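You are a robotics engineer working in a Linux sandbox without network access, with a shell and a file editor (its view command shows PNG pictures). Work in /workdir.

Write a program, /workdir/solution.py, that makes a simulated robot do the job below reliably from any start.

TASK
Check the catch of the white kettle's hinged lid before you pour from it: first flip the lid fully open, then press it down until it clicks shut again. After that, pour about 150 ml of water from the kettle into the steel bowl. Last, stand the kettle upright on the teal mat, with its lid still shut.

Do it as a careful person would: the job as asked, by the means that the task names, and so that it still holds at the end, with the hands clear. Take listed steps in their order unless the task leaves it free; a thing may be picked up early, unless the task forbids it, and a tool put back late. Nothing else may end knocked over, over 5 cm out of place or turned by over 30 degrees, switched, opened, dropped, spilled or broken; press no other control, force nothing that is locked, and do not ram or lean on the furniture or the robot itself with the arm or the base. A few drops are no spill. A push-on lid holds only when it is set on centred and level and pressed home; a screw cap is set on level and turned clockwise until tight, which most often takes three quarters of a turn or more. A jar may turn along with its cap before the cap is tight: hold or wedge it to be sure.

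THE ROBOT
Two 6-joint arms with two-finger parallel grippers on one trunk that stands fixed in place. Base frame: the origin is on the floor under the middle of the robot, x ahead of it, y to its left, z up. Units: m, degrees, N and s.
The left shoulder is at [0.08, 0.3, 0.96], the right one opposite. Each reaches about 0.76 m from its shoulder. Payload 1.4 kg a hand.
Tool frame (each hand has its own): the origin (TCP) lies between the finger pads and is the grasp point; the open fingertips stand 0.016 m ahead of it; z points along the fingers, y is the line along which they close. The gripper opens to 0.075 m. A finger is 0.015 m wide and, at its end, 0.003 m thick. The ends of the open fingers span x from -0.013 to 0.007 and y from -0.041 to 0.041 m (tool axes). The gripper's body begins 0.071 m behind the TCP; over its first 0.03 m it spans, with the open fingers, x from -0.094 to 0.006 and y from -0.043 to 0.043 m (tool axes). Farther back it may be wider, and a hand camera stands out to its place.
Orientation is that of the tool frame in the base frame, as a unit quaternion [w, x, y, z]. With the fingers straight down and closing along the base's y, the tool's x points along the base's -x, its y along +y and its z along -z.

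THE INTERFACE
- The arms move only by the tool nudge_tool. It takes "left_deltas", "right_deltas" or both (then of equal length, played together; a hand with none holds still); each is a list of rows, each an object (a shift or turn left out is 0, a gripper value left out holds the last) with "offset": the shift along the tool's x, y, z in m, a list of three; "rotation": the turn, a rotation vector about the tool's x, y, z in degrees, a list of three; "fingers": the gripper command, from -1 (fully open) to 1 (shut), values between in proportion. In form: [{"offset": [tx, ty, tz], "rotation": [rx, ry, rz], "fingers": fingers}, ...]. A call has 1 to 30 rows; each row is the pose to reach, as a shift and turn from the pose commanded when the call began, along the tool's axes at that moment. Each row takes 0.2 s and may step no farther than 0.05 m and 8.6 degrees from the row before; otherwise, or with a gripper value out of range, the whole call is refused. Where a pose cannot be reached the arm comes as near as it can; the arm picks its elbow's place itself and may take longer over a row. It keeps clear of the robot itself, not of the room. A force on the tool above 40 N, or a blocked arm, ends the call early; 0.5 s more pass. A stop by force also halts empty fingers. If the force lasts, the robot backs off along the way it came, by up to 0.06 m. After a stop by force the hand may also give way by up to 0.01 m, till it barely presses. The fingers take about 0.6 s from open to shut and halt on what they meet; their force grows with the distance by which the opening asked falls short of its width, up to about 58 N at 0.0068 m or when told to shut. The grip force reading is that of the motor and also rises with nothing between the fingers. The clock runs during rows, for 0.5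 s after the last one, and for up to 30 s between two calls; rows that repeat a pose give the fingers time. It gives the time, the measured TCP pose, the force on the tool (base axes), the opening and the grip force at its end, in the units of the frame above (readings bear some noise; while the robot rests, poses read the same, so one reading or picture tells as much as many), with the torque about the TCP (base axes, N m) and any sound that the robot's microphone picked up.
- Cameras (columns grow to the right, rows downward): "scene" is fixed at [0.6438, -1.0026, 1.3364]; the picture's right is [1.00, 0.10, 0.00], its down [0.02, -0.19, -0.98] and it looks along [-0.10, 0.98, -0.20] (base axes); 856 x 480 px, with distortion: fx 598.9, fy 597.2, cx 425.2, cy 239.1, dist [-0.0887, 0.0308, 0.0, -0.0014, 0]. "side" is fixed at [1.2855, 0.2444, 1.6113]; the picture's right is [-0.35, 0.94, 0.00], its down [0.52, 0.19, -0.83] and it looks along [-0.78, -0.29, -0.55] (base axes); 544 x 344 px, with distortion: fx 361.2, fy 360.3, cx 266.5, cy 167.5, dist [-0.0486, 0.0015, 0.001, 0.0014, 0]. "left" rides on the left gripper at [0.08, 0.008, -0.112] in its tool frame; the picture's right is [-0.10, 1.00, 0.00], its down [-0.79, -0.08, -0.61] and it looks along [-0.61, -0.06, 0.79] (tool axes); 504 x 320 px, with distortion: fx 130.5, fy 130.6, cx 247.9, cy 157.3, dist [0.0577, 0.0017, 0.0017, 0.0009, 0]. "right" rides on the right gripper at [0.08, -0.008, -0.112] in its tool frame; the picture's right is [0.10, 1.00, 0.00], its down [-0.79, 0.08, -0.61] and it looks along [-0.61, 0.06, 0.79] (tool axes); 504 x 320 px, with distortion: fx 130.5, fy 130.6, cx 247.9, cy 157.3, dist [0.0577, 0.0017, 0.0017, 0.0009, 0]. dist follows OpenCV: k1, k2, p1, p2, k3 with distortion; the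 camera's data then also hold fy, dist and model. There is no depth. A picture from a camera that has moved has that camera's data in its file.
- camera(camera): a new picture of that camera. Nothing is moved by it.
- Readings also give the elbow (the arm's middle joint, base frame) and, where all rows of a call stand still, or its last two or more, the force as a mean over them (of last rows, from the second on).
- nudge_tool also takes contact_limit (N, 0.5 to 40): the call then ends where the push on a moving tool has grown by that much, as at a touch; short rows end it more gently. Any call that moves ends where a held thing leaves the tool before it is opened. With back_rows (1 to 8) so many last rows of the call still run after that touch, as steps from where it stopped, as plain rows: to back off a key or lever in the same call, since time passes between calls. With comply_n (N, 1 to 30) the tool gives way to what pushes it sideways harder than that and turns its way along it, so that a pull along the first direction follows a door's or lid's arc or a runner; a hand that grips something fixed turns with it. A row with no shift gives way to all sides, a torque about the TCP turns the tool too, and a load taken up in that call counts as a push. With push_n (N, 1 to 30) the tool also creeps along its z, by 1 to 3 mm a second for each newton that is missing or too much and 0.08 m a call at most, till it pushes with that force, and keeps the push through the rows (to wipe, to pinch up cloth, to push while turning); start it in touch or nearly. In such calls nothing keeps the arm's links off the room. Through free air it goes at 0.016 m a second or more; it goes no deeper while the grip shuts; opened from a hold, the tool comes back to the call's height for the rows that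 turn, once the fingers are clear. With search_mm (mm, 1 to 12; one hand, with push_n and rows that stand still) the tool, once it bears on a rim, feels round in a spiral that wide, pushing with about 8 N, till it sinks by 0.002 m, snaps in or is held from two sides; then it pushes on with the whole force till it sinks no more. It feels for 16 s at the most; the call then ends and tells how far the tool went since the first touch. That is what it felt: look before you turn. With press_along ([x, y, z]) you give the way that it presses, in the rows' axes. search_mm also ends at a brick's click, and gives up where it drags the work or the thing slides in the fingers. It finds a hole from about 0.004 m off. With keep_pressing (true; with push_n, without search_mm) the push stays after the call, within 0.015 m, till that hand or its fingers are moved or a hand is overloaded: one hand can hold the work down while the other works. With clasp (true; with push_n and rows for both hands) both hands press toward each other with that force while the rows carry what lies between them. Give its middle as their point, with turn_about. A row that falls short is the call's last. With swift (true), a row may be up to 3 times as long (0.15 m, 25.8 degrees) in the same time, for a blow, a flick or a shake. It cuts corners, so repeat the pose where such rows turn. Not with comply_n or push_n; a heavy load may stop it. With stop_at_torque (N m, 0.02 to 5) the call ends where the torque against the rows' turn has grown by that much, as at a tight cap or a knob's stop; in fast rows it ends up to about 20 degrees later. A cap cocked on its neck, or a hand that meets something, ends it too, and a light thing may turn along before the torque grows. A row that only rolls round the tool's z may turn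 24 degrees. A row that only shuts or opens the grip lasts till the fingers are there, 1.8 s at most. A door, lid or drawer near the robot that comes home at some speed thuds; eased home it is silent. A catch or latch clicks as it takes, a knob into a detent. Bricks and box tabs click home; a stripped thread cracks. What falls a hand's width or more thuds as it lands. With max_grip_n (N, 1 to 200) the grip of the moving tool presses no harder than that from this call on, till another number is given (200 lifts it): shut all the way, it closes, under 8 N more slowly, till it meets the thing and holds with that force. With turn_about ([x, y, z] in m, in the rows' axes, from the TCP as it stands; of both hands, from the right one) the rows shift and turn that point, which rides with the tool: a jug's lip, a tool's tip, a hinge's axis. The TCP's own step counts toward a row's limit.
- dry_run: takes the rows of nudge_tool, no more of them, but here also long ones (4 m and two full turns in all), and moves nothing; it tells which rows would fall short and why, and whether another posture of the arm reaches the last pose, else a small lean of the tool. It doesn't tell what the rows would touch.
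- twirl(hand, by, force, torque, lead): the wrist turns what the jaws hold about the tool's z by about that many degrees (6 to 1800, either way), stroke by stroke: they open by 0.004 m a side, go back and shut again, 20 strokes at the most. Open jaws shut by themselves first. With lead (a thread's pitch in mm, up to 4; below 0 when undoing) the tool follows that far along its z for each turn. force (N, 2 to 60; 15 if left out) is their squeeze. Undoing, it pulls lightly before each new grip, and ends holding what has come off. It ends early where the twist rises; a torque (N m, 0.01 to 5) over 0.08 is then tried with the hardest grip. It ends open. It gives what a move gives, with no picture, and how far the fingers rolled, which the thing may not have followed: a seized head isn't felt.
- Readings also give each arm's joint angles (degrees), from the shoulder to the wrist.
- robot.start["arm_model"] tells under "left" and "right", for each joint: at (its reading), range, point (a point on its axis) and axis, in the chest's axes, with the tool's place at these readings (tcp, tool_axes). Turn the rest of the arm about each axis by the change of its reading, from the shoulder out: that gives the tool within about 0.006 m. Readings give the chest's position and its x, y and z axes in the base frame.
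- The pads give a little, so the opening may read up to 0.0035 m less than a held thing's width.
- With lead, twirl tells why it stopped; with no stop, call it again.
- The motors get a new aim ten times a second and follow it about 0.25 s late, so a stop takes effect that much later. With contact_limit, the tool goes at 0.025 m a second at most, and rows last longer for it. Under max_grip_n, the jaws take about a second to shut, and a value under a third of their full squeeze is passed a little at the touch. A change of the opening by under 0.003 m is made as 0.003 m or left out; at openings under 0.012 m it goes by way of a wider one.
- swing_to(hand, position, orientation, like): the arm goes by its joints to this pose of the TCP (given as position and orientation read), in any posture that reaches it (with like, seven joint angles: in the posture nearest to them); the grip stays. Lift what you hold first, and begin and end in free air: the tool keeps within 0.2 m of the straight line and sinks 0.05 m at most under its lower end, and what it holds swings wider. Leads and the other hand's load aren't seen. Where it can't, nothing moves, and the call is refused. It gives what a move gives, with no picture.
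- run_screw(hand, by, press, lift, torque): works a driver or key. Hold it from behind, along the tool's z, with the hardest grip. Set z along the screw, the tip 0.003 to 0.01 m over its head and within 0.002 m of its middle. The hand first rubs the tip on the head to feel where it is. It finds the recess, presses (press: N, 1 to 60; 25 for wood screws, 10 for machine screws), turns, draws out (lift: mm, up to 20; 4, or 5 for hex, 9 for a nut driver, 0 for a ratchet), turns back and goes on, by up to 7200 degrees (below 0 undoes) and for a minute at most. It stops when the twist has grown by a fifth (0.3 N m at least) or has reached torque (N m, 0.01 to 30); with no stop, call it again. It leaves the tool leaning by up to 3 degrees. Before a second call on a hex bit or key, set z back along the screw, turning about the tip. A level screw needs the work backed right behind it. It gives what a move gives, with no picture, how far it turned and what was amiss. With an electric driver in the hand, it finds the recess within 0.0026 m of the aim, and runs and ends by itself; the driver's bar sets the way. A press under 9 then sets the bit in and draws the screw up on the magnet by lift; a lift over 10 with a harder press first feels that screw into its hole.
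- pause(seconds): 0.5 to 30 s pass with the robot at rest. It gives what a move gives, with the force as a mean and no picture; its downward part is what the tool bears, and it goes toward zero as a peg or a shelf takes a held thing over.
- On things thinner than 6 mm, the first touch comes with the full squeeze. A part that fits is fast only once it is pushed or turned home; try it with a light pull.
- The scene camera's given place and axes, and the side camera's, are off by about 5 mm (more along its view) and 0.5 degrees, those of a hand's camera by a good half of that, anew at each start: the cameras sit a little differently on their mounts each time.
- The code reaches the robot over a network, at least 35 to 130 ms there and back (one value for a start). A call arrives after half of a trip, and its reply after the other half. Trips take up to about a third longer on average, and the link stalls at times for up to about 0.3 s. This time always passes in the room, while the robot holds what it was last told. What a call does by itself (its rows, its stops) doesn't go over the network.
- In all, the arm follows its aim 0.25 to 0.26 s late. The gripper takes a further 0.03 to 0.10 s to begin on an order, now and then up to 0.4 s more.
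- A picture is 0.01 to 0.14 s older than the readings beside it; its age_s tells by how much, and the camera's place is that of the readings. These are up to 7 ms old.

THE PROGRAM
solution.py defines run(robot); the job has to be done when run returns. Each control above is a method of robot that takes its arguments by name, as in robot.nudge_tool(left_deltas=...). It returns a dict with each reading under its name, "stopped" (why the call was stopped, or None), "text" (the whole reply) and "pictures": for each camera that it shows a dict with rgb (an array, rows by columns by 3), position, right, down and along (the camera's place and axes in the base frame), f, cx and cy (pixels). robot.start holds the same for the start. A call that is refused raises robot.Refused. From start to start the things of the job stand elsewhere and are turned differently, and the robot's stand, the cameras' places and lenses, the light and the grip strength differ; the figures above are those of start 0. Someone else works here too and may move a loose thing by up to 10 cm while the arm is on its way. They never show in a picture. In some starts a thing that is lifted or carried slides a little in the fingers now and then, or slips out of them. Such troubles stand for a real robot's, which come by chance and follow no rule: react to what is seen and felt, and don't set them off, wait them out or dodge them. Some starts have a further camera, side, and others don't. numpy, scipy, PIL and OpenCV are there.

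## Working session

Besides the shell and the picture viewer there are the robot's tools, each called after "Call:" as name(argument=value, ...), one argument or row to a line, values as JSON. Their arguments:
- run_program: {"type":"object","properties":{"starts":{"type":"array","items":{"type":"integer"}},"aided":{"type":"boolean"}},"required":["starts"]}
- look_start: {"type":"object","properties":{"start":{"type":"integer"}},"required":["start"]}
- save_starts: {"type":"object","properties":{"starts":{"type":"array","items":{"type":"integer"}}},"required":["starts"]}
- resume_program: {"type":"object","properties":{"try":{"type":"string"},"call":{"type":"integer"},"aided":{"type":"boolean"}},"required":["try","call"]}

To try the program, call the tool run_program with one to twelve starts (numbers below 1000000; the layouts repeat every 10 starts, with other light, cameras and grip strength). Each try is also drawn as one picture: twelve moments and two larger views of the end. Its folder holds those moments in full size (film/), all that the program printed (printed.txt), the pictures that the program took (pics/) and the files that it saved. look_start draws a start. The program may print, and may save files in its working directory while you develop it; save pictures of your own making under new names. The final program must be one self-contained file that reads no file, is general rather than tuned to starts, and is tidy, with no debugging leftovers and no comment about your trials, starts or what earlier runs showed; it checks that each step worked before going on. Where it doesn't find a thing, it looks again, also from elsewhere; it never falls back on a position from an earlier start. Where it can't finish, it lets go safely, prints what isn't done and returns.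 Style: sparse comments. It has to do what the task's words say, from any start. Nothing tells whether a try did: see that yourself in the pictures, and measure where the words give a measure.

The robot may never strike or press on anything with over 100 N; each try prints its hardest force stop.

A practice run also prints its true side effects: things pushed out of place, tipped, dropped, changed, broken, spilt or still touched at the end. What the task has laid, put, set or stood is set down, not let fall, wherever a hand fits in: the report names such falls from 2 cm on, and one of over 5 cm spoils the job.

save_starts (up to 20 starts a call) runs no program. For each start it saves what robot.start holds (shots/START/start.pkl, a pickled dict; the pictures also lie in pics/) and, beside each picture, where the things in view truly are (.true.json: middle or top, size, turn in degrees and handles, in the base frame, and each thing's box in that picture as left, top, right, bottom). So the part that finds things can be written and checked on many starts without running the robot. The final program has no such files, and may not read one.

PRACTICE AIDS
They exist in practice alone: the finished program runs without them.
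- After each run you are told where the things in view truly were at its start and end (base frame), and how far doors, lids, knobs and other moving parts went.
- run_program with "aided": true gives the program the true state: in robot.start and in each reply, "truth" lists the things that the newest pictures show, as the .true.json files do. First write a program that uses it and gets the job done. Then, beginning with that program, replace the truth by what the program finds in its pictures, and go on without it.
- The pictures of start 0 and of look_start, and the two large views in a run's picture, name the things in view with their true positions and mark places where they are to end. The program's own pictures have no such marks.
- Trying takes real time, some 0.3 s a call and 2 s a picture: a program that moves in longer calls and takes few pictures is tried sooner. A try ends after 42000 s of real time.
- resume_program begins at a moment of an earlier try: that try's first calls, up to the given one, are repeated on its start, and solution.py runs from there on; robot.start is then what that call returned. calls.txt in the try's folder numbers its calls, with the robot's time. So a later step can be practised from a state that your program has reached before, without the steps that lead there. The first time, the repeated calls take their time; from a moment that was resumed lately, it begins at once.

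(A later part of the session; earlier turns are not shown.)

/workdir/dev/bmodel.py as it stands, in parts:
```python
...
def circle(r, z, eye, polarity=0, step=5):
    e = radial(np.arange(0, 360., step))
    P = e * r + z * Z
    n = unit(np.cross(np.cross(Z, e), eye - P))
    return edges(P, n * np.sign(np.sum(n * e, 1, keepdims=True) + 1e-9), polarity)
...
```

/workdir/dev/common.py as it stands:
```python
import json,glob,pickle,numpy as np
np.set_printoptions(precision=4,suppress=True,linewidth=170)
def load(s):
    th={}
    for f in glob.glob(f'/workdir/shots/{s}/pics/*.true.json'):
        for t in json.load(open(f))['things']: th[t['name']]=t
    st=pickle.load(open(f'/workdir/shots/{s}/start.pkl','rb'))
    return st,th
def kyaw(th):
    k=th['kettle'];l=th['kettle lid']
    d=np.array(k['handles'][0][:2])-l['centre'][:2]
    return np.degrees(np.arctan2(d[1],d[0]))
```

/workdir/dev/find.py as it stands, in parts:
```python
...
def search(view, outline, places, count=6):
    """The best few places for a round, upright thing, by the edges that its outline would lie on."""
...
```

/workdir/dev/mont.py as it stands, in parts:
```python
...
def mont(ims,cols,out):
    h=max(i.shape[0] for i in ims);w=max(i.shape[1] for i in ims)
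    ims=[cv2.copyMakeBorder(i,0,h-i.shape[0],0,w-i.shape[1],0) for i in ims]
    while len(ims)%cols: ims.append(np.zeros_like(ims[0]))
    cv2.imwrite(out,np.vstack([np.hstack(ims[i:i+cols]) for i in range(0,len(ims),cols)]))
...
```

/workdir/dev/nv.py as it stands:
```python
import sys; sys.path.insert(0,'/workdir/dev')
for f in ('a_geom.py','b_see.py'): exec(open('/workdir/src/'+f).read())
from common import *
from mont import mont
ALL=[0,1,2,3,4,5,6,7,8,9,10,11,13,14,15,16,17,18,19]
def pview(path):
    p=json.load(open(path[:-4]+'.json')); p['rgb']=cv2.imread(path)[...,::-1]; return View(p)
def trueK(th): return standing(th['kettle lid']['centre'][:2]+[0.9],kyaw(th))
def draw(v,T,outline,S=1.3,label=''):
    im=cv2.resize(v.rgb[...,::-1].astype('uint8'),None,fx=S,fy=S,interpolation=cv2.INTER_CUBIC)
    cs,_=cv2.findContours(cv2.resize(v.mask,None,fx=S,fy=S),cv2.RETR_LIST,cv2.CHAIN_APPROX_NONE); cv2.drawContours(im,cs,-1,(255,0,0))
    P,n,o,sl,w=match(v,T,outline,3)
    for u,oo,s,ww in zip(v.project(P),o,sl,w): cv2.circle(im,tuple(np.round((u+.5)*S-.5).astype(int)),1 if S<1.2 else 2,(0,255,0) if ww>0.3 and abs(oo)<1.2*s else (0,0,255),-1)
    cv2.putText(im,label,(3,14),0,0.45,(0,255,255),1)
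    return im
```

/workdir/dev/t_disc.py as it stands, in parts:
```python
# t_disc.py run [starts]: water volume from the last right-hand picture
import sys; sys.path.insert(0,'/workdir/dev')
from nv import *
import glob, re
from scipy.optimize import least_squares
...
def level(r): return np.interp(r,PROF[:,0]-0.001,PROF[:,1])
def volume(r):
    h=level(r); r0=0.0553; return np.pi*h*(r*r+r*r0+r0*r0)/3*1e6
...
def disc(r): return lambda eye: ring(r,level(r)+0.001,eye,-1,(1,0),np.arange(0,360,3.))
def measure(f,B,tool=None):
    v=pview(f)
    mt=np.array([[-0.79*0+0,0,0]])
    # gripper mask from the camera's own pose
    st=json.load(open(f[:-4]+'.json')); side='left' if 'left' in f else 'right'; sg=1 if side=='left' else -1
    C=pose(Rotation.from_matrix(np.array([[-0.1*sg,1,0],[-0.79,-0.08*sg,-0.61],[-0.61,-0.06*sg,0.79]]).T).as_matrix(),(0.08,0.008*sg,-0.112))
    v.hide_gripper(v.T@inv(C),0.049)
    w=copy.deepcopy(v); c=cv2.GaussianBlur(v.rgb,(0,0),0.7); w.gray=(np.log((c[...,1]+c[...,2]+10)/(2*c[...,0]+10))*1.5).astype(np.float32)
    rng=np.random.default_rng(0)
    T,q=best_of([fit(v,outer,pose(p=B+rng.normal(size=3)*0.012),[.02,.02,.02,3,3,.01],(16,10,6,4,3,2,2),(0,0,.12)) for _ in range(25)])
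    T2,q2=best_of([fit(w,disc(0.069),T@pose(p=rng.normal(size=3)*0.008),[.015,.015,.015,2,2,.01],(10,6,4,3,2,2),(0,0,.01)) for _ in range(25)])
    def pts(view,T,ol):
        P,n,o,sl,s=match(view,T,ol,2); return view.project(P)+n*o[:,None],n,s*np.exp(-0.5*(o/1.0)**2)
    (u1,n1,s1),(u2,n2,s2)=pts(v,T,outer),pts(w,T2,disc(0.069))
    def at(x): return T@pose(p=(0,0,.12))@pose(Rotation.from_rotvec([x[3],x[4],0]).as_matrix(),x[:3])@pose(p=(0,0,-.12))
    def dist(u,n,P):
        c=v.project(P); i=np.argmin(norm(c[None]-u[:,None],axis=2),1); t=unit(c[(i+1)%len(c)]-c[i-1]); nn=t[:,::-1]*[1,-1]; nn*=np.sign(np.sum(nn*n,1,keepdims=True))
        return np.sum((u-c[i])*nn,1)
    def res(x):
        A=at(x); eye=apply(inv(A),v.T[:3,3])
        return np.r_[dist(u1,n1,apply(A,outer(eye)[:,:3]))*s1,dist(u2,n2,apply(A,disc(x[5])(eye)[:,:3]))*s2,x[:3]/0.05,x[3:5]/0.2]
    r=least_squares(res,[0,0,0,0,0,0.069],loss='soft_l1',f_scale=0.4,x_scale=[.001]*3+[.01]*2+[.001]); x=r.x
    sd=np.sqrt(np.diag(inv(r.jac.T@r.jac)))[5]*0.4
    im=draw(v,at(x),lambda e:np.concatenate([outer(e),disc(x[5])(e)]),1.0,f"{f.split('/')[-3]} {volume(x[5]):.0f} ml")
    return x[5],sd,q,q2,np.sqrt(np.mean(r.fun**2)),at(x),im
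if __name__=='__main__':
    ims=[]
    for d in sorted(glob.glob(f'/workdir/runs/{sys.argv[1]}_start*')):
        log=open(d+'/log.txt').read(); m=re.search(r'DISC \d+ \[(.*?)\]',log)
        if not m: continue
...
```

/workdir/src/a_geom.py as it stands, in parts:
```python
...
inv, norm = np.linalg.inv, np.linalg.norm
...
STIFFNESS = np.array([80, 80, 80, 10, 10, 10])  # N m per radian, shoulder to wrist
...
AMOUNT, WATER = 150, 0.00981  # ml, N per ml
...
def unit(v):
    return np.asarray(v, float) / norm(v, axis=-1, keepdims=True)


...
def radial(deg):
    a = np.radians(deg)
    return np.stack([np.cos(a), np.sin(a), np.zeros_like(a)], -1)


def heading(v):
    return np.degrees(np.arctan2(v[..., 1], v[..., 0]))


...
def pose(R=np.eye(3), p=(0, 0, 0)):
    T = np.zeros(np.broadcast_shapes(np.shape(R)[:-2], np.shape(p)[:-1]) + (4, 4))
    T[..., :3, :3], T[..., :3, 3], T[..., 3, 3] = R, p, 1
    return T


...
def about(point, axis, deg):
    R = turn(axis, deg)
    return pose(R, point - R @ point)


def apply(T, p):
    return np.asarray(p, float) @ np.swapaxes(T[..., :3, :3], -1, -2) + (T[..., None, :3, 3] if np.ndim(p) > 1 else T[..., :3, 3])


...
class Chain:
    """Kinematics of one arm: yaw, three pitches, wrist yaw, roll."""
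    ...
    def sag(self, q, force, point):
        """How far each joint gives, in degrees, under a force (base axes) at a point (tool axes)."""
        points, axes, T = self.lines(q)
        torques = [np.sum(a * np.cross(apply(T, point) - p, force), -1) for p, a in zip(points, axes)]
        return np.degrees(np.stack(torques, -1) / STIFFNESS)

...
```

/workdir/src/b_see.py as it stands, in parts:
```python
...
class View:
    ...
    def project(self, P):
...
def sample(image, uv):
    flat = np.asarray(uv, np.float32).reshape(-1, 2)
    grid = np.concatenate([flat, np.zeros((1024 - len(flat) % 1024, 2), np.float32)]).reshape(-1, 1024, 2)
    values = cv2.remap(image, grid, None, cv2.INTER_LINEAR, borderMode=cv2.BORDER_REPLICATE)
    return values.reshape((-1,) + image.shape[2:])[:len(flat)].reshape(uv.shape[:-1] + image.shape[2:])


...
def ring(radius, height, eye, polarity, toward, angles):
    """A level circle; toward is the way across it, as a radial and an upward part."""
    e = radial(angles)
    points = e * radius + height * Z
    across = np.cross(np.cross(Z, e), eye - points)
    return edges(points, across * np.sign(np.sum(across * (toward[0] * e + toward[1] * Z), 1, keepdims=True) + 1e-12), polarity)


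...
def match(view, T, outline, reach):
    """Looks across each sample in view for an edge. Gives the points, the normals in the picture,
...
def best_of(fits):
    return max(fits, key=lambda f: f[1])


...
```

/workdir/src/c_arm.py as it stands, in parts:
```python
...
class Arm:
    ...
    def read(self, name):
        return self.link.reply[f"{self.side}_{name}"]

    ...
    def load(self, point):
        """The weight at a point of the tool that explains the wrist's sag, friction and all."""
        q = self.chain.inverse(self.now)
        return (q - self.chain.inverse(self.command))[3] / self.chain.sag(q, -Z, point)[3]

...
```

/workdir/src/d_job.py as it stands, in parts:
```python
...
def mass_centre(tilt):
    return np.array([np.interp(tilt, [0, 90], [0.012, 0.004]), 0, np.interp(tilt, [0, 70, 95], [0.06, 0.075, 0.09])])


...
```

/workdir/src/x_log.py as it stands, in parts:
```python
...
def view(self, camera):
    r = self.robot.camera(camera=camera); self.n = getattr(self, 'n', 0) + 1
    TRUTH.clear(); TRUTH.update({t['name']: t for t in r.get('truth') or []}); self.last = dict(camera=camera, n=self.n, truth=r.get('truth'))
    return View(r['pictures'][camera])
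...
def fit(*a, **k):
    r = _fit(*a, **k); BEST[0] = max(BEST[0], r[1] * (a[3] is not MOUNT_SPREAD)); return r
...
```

View /tmp/o.png

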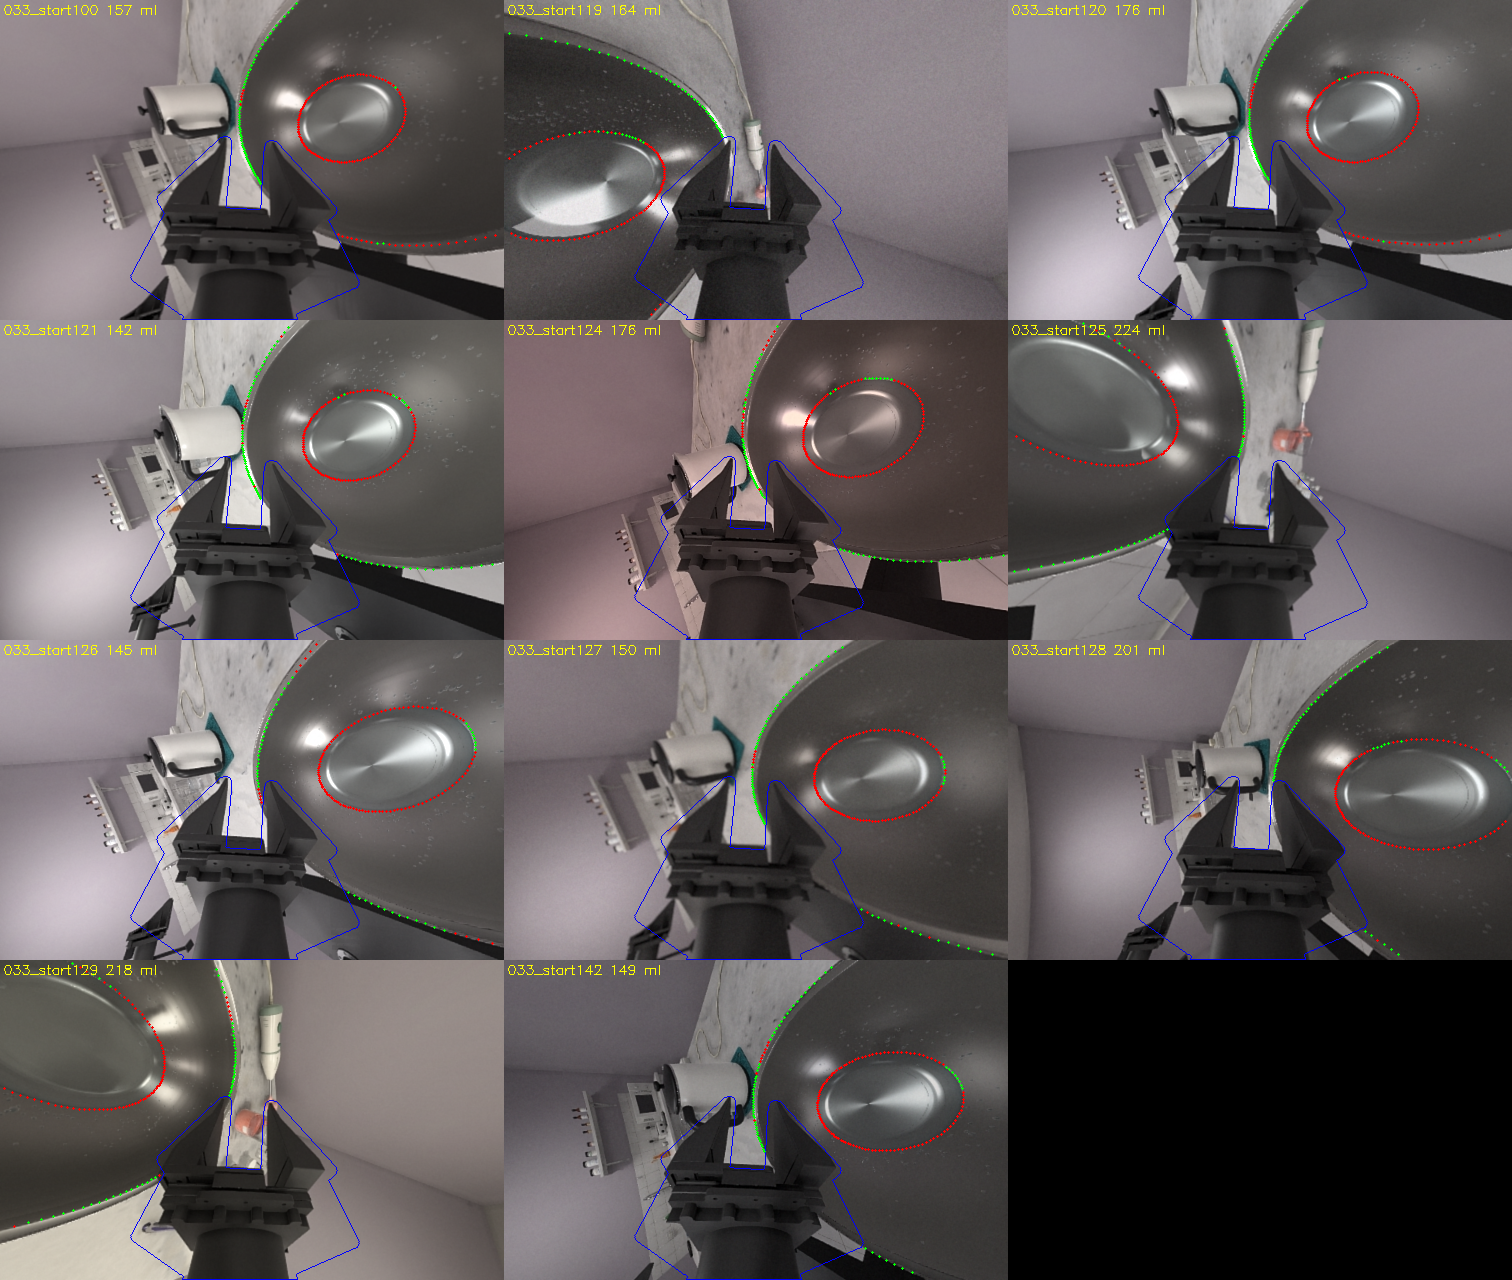

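```bash
cd /workdir/dev; python3 - <<'EOF'
import cv2,numpy as np,glob
ims=[]
for s,(x,y) in ((121,(270,70)),(121,(420,240)),(126,(290,60)),(126,(420,270)),(129,(220,70)),(129,(80,240)),(119,(170,90)),(100,(420,240))):
    f=sorted(glob.glob(f'../runs/033_start{s}/pics/*right.png'))[-1]
    im=cv2.copyMakeBorder(cv2.imread(f),100,100,100,100,0)[y+100-50:y+100+50,x+100-65:x+100+65]
    im=cv2.resize(im,None,fx=4,fy=4,interpolation=cv2.INTER_CUBIC); im=((im/255)**0.7*255).astype('uint8'); cv2.putText(im,str(s),(4,16),0,0.6,(0,255,255),2); ims.append(im)
ims.append(ims[0]*0)
cv2.imwrite('/tmp/o.png',np.vstack([np.hstack(ims[i:i+3]) for i in range(0,9,3)]))
EOF
```

```text
(no output)
```

View /tmp/o.png

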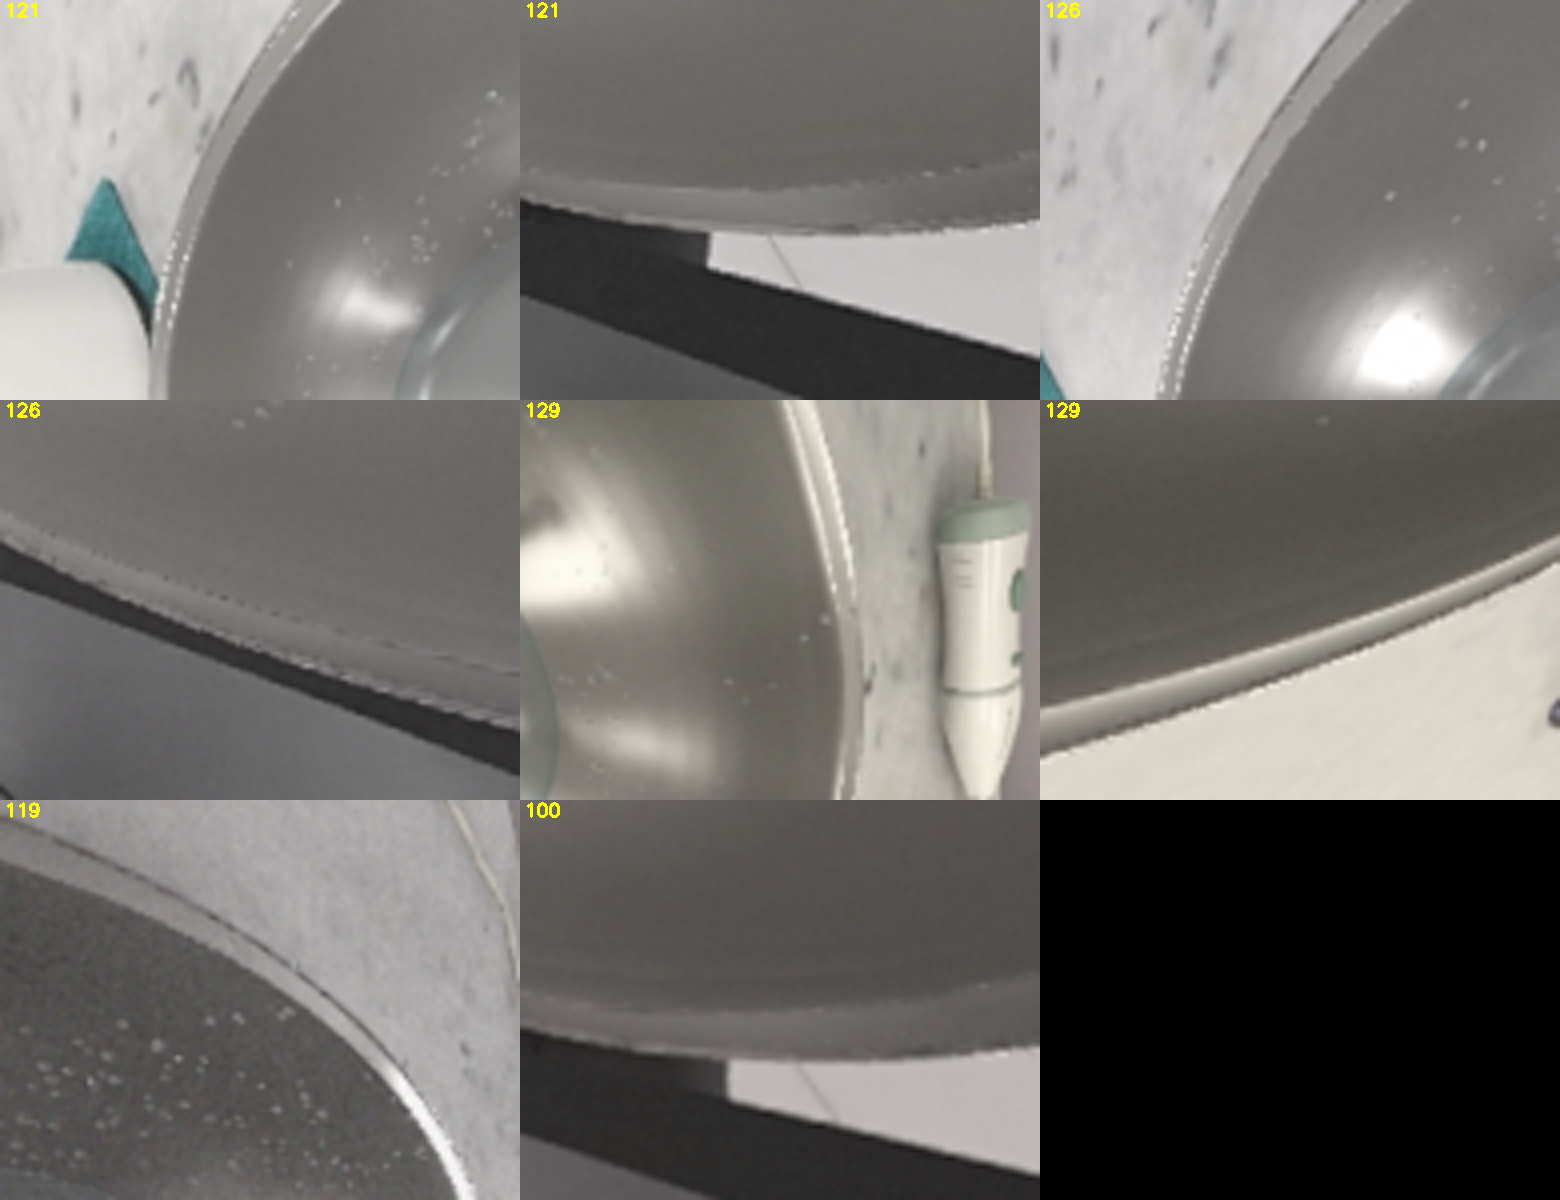

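```bash
cd /workdir/dev; python3 - <<'EOF'
s=open('t_disc.py').read()
a=s.index("    rng=np.random.default_rng(0)\n    T,q="); b=s.index("if __name__")
s=s[:a]+'''    rng=np.random.default_rng(0); A=np.arange(0,360,2.)
    RI=float(os.environ.get('RI',0.1232))
    ro=lambda e: ring(0.13,0.1235,e,0,(1,0),A); ri=lambda e: ring(RI,0.1243,e,1,(1,0),A); both=lambda e: np.concatenate([ro(e),ri(e)])
    T2,q2=best_of([fit(w,disc(0.069),pose(p=B+rng.normal(size=3)*0.015),[.03,.03,.03,5,5,.01],(16,10,6,4,3,2,2),(0,0,.01)) for _ in range(40)])
    def pts(view,T,ol,reach=2):
        P,n,o,sl,s=match(view,T,ol,reach); return view.project(P)+n*o[:,None],n,s*np.exp(-0.5*(o/reach)**2)
    u2,n2,s2=pts(w,T2,disc(0.069))
    def dist(u,n,P):
        c=v.project(P); i=np.argmin(norm(c[None]-u[:,None],axis=2),1); t=unit(c[(i+1)%len(c)]-c[i-1]); nn=t[:,::-1]*[1,-1]; nn*=np.sign(np.sum(nn*n,1,keepdims=True))
        return np.sum((u-c[i])*nn,1)
    best=None
    cands=sorted([fit(v,both,T2@about(np.array([0,0,.01]),X,rng.normal()*2)@about(np.array([0,0,.01]),Y,rng.normal()*2)@pose(p=(0,0,rng.normal()*0.005)),[.006,.006,.008,2,2,.01],(8,6,4,3,2,2),(0,0,.01)) for _ in range(40)],key=lambda c:-c[1])
    for T,q in cands[:12:2]:
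        def at(x): return T@pose(p=(0,0,.12))@pose(Rotation.from_rotvec([x[3],x[4],0]).as_matrix(),x[:3])@pose(p=(0,0,-.12))
        x=np.array([0,0,0,0,0,0.069])
        for it in range(3):
            M=[(pts(v,at(x),ol,3 if it<2 else 2),ol) for ol in (ro,ri)]
            def res(x):
                P=at(x); eye=apply(inv(P),v.T[:3,3])
                return np.r_[np.concatenate([dist(u,n,apply(P,ol(eye)[:,:3]))*s*0.5 for (u,n,s),ol in M]),dist(u2,n2,apply(P,disc(x[5])(eye)[:,:3]))*s2,x[:3]/0.05,x[3:5]/0.2]
            r=least_squares(res,x,loss='soft_l1',f_scale=0.3,x_scale=[.001]*3+[.01]*2+[.001]); x=r.x
        _,_,o,sl,s=match(v,at(x),both,3); q=np.mean(s*np.exp(-0.5*o**2)); _,_,o2,sl,s=match(w,at(x),disc(x[5]),3); qq=np.mean(s*np.exp(-0.5*(o2/0.6)**2))
        if best is None or q+qq>best[0]: best=(q+qq,x,at(x),q,qq,r)
    _,x,T,q,qq,r=best
    sd=np.sqrt(np.diag(inv(r.jac.T@r.jac)))[5]*0.4
    im=draw(v,T,both,1.0,f"{f.split('/')[-3]} {volume(x[5]):.0f} ml")
    for u in v.project(apply(T,np.r_[disc(x[5])(Z)[::2,:3],[[0,0,0.001]]])): cv2.circle(im,tuple(np.round(u).astype(int)),1,(255,0,255),-1)
    return x[5],sd,q,qq,np.sqrt(np.mean(r.fun**2)),T,im
'''+s[b:]
s=s.replace("import glob, re","import glob, re, os")
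open('t_disc.py','w').write(s)
EOF
python3 t_disc.py 033
```

```text
033_start100 r 68.72 +-0.13 vol 147 | q 0.50 0.55 rms 0.24 up [0.02 0.12] | ['145']
033_start119 r 68.21 +-0.12 vol 140 | q 0.82 0.54 rms 0.26 up [-0.086 -0.024] | ['144']
033_start120 r 69.19 +-0.10 vol 154 | q 0.49 0.61 rms 0.27 up [-0.008  0.069] | ['164']
033_start121 r 69.45 +-0.12 vol 157 | q 0.47 0.63 rms 0.29 up [0.013 0.041] | ['188']
033_start124 r 70.84 +-0.12 vol 178 | q 0.49 0.58 rms 0.25 up [ 0.021 -0.013] | ['196']
033_start125 r 71.12 +-0.12 vol 182 | q 0.67 0.52 rms 0.25 up [-0.026  0.004] | ['184']
033_start126 r 69.92 +-0.12 vol 164 | q 0.47 0.61 rms 0.27 up [-0.038  0.005] | ['136']
033_start127 r 69.01 +-0.13 vol 151 | q 0.48 0.43 rms 0.34 up [-0.117  0.046] | ['156']
033_start128 r 70.95 +-0.13 vol 180 | q 0.53 0.52 rms 0.25 up [-0.039 -0.011] | ['163']
033_start129 r 70.89 +-0.11 vol 179 | q 0.65 0.63 rms 0.31 up [-0.036  0.077] | ['151']
033_start142 r 69.73 +-0.13 vol 161 | q 0.49 0.64 rms 0.32 up [ 0.03  -0.037] | ['156']
```

View /tmp/o.png

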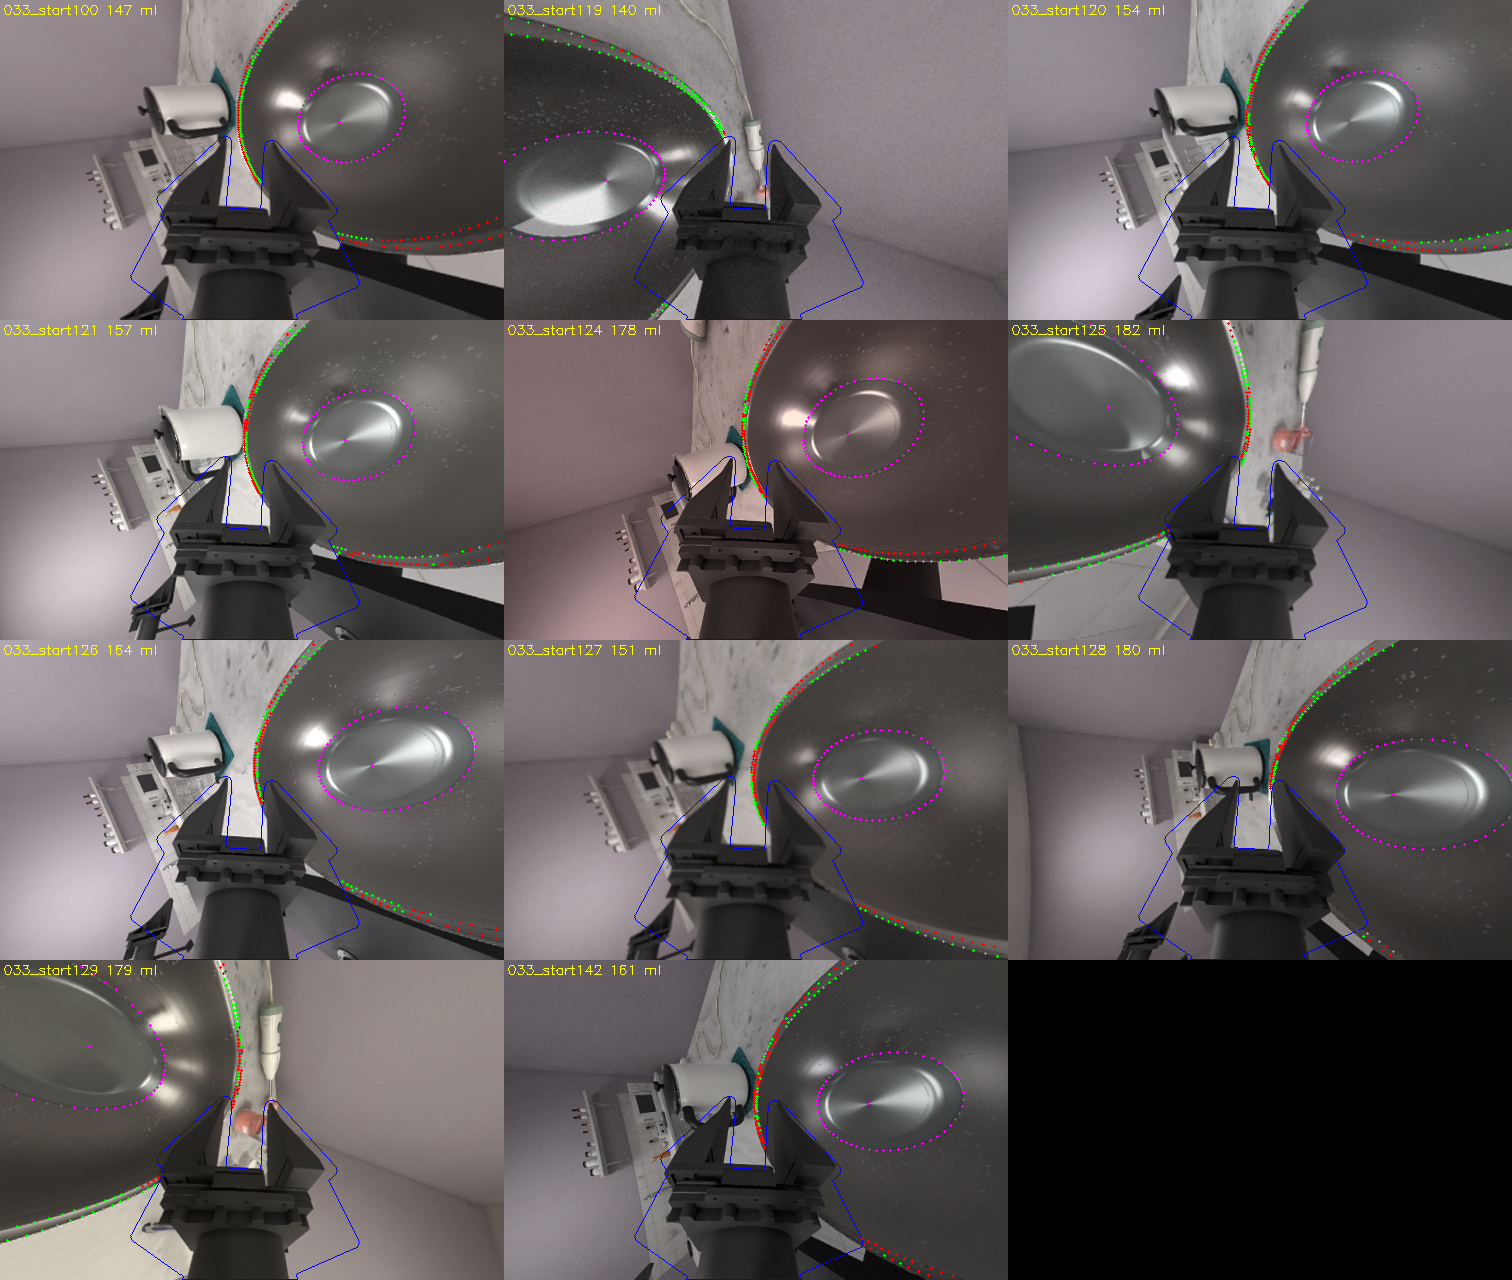

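```bash
cd /workdir/dev; cat > t_disc2.py <<'EOF'
from t_disc import *
ims=[]; import pickle; out={}
for d in sorted(glob.glob(f'/workdir/runs/{sys.argv[1]}_start*')):
    log=open(d+'/log.txt').read(); m=re.search(r'DISC \d+ \[(.*?)\]',log)
    if not m: continue
    f=sorted(glob.glob(d+'/pics/*right.png'))[-1]
    r,sd,q,q2,rms,T,im=measure(f,np.array(m[1].split(),float)); v=pview(f); out[d]=(f,r,T)
    a,rr=np.meshgrid(np.arange(0,360,360/500),np.linspace(0.074,0.044,300))
    z=level(rr)+0.001
    im=sample(v.rgb,v.project(apply(T,(radial(a+heading(apply(inv(T),v.T[:3,3])))*rr[...,None]+z[...,None]*Z).reshape(-1,3)).reshape(300,500,3)))
    g=im.mean(2); g=cv2.GaussianBlur(g,(0,0),sigmaX=4,sigmaY=0.1); hp=np.log(g+5)-np.log(cv2.GaussianBlur(g,(0,0),sigmaX=0.1,sigmaY=14)+5)
    im=cv2.cvtColor(np.clip(128+hp*1500,0,255).astype('uint8'),cv2.COLOR_GRAY2BGR)
    for k in range(46,74,2):
        y=int((74-k)/30*299); 
        for x in (0,120,240,360,480): cv2.line(im,(x,y),(x+6,y),(0,255,255))
        cv2.putText(im,str(k),(8,y+4),0,0.35,(0,255,255))
    cv2.putText(im,f"{d[-3:]} {r*1000:.1f}",(40,14),0,0.5,(0,0,255),2); ims.append(im)
pickle.dump(out,open('/tmp/disc.pkl','wb'))
mont(ims,3,'/tmp/o.png')
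EOF
python3 t_disc2.py 033
```

```text
(no output)
```

View /tmp/o.png

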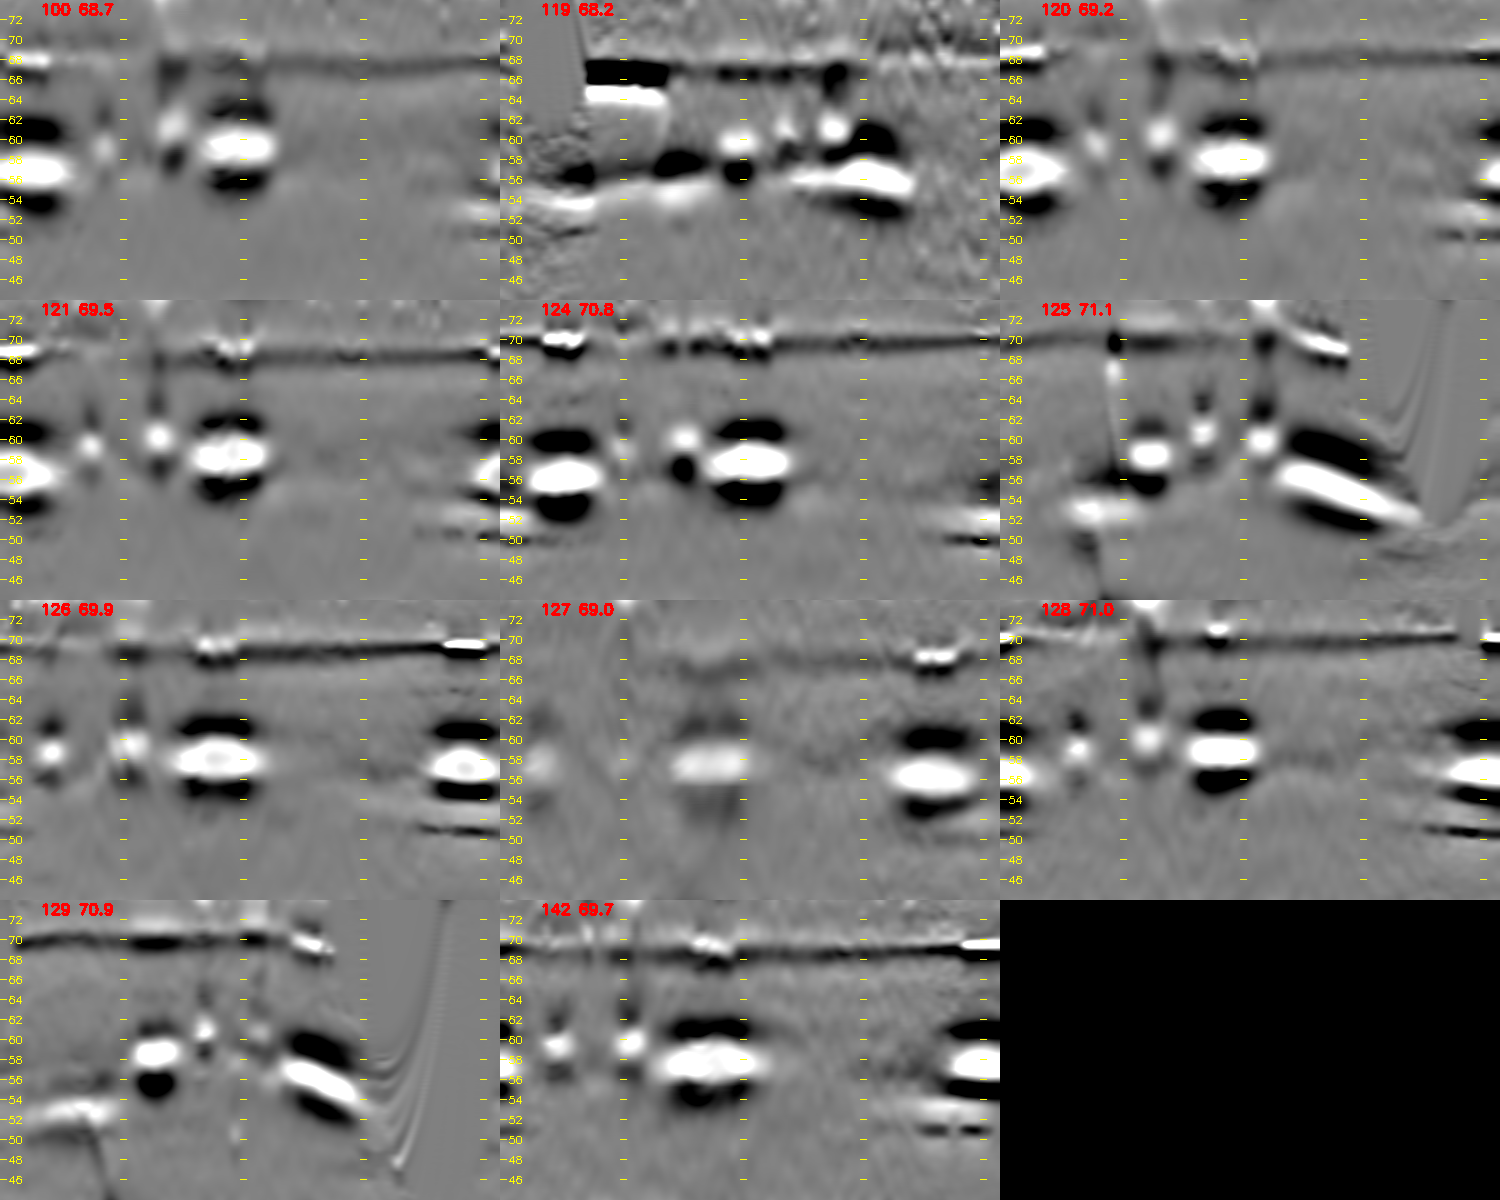

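```bash
cd /workdir
cd dev; cat > t_bobs.py <<'EOF'
import sys; sys.path.insert(0,'/workdir/dev')
for f in ('a_geom.py','b_see.py','c_arm.py','d_job.py'): exec(open('/workdir/src/'+f).read())
from common import *
import pickle
np.set_printoptions(precision=2,suppress=True,linewidth=220)
TRUE={100:140,119:136,120:158,121:160,124:193,125:182,126:156,127:151,128:175,129:175,142:154}
ch=Chain(load(0)[0],'right')
def get(s,run='033'):
    B=pickle.load(open(f'/workdir/runs/{run}_start{s}/bobs.pkl','rb'))
    return {k:np.array([b[k] for b in B]) for k in B[0]}
if __name__=='__main__':
  for s in TRUE:
    D=get(s); q=D['q']; lag=q-D['cmd']; a=slice(0,10); b=slice(-10,None)
    com=lambda H,t:np.array([apply(inv(h),mass_centre(x)) for h,x in zip(H,t)])
    def loads(H,err=0): return np.array([l/ch.sag(qq+err,-Z,c) for l,qq,c in zip(lag,q,com(H,D['tilt']*0+64))])
    L1=loads(D['held']); L0=loads([D['held'][0]]*len(q)); L2=loads([D['held'][0]]*len(q),D['error'][0])
    d=lambda L:(L[a].mean(0)-L[b].mean(0))/WATER
    c=com(D['held'],D['tilt']*0+64)*1000
    print(s,'true',TRUE[s],'upd',d(L1)[3].round(),'const',d(L0)[1:].round(),'err',d(L2)[3].round(),'| W',L0[a].mean(0)[1:],'q',q[0].round(),'lever',(ch.sag(q[0],-Z,c[0]/1000)*STIFFNESS*np.pi/180*1000).round(),'dcom',(c[-1]-c[0]).round(1))
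EOF
python3 t_bobs.py
```

```text
100 true 140 upd 138.0 const [217. 157. 142. 319. -94.] err 131.0 | W [11.68 12.19 12.03  6.63 -7.79] q [ 35.  11.  80.   7. 119.  62.] lever [  0. 484. 435. 190. -10.  14.] dcom [-0.5 -0.2 -1. ]
119 true 136 upd 141.0 const [ 163.   -8.  154.   48. 1582.] err 169.0 | W [11.48  9.96  9.67  1.94 62.29] q [25. 14. 73. -2. 64. 65.] lever [  0. 528. 465. 223.  -8.  -4.] dcom [ 0.5  0.3 -3.9]
120 true 158 upd 167.0 const [ 296.  111.  167. -920.  283.] err 156.0 | W [ 12.03  11.45  12.03  -0.62 -19.29] q [ 35.  11.  80.   4. 118.  62.] lever [  0. 492. 441. 195.  -6.  11.] dcom [-0.5 -0.1 -0.3]
121 true 160 upd 194.0 const [  341.    47.   209. -3900.  1501.] err 210.0 | W [ 12.34  11.18  11.32 -35.13  32.4 ] q [ 37.   9.  83.  -1. 119.  66.] lever [  0. 494. 453. 206.  -1.  -6.] dcom [-0.8 -0.6 -3.6]
124 true 193 upd 203.0 const [  263.   156.   215. 11073.   428.] err 222.0 | W [11.61 11.28 10.87  3.36 12.23] q [ 21.  10.  81.   4. 113.  72.] lever [  0. 507. 463. 218.  -3. -16.] dcom [-1.6 -0.2 -6.7]
125 true 182 upd 175.0 const [296. 157. 175. 328. 261.] err 196.0 | W [11.89 11.03 10.31  2.06  6.67] q [ 44.   4.  85.  -2. 124.  76.] lever [  0. 486. 466. 222.   3. -32.] dcom [-0.1 -0.4 -0.1]
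126 true 156 upd 116.0 const [ 268.  191.  125.  364. 1157.] err 135.0 | W [11.73 11.15 10.49  0.11 23.68] q [ 38.   7.  84.  -2. 117.  67.] lever [  0. 495. 464. 218.   2. -13.] dcom [-0.4  0.8 -2.6]
127 true 151 upd 140.0 const [  287.   162.   140.  2290. 13441.] err 147.0 | W [ 12.16  11.81  11.03  -1.32 154.75] q [ 42.   6.  83.   1. 122.  64.] lever [  0. 478. 450. 206.   0.  -2.] dcom [-0.3  0.3 -0.8]
128 true 175 upd 170.0 const [    236.     106.     175. -427530.    1233.] err 183.0 | W [   11.68    10.77    10.7  -3088.11    24.59] q [37. 10. 79.  1. 93. 67.] lever [  0. 524. 476. 231.  -0.  -7.] dcom [-0.1 -0.2 -1.5]
129 true 175 upd 151.0 const [  184.   229.   151. -4828. 34211.] err 163.0 | W [ 11.38  10.84  10.29 -40.33 197.37] q [28. 20. 65.  1. 71. 66.] lever [  0. 556. 464. 225.  -3.   1.] dcom [-0.6 -0.7 -0.3]
142 true 154 upd 142.0 const [  261.   144.   145. 32412.   448.] err 147.0 | W [11.92 11.22 10.95 43.22  9.16] q [38. 11. 78.  5. 96. 73.] lever [  0. 516. 467. 224.   0. -22.] dcom [-0.   0.2 -0.4]/workdir/dev/t_bobs.py:15: RuntimeWarning: divide by zero encountered in divide
  def loads(H,err=0): return np.array([l/ch.sag(qq+err,-Z,c) for l,qq,c in zip(lag,q,com(H,D['tilt']*0+64))])
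numpy/_core/_methods.py:134: RuntimeWarning: invalid value encountered in reduce
  ret = umr_sum(arr, axis, dtype, out, keepdims, where=where)
```

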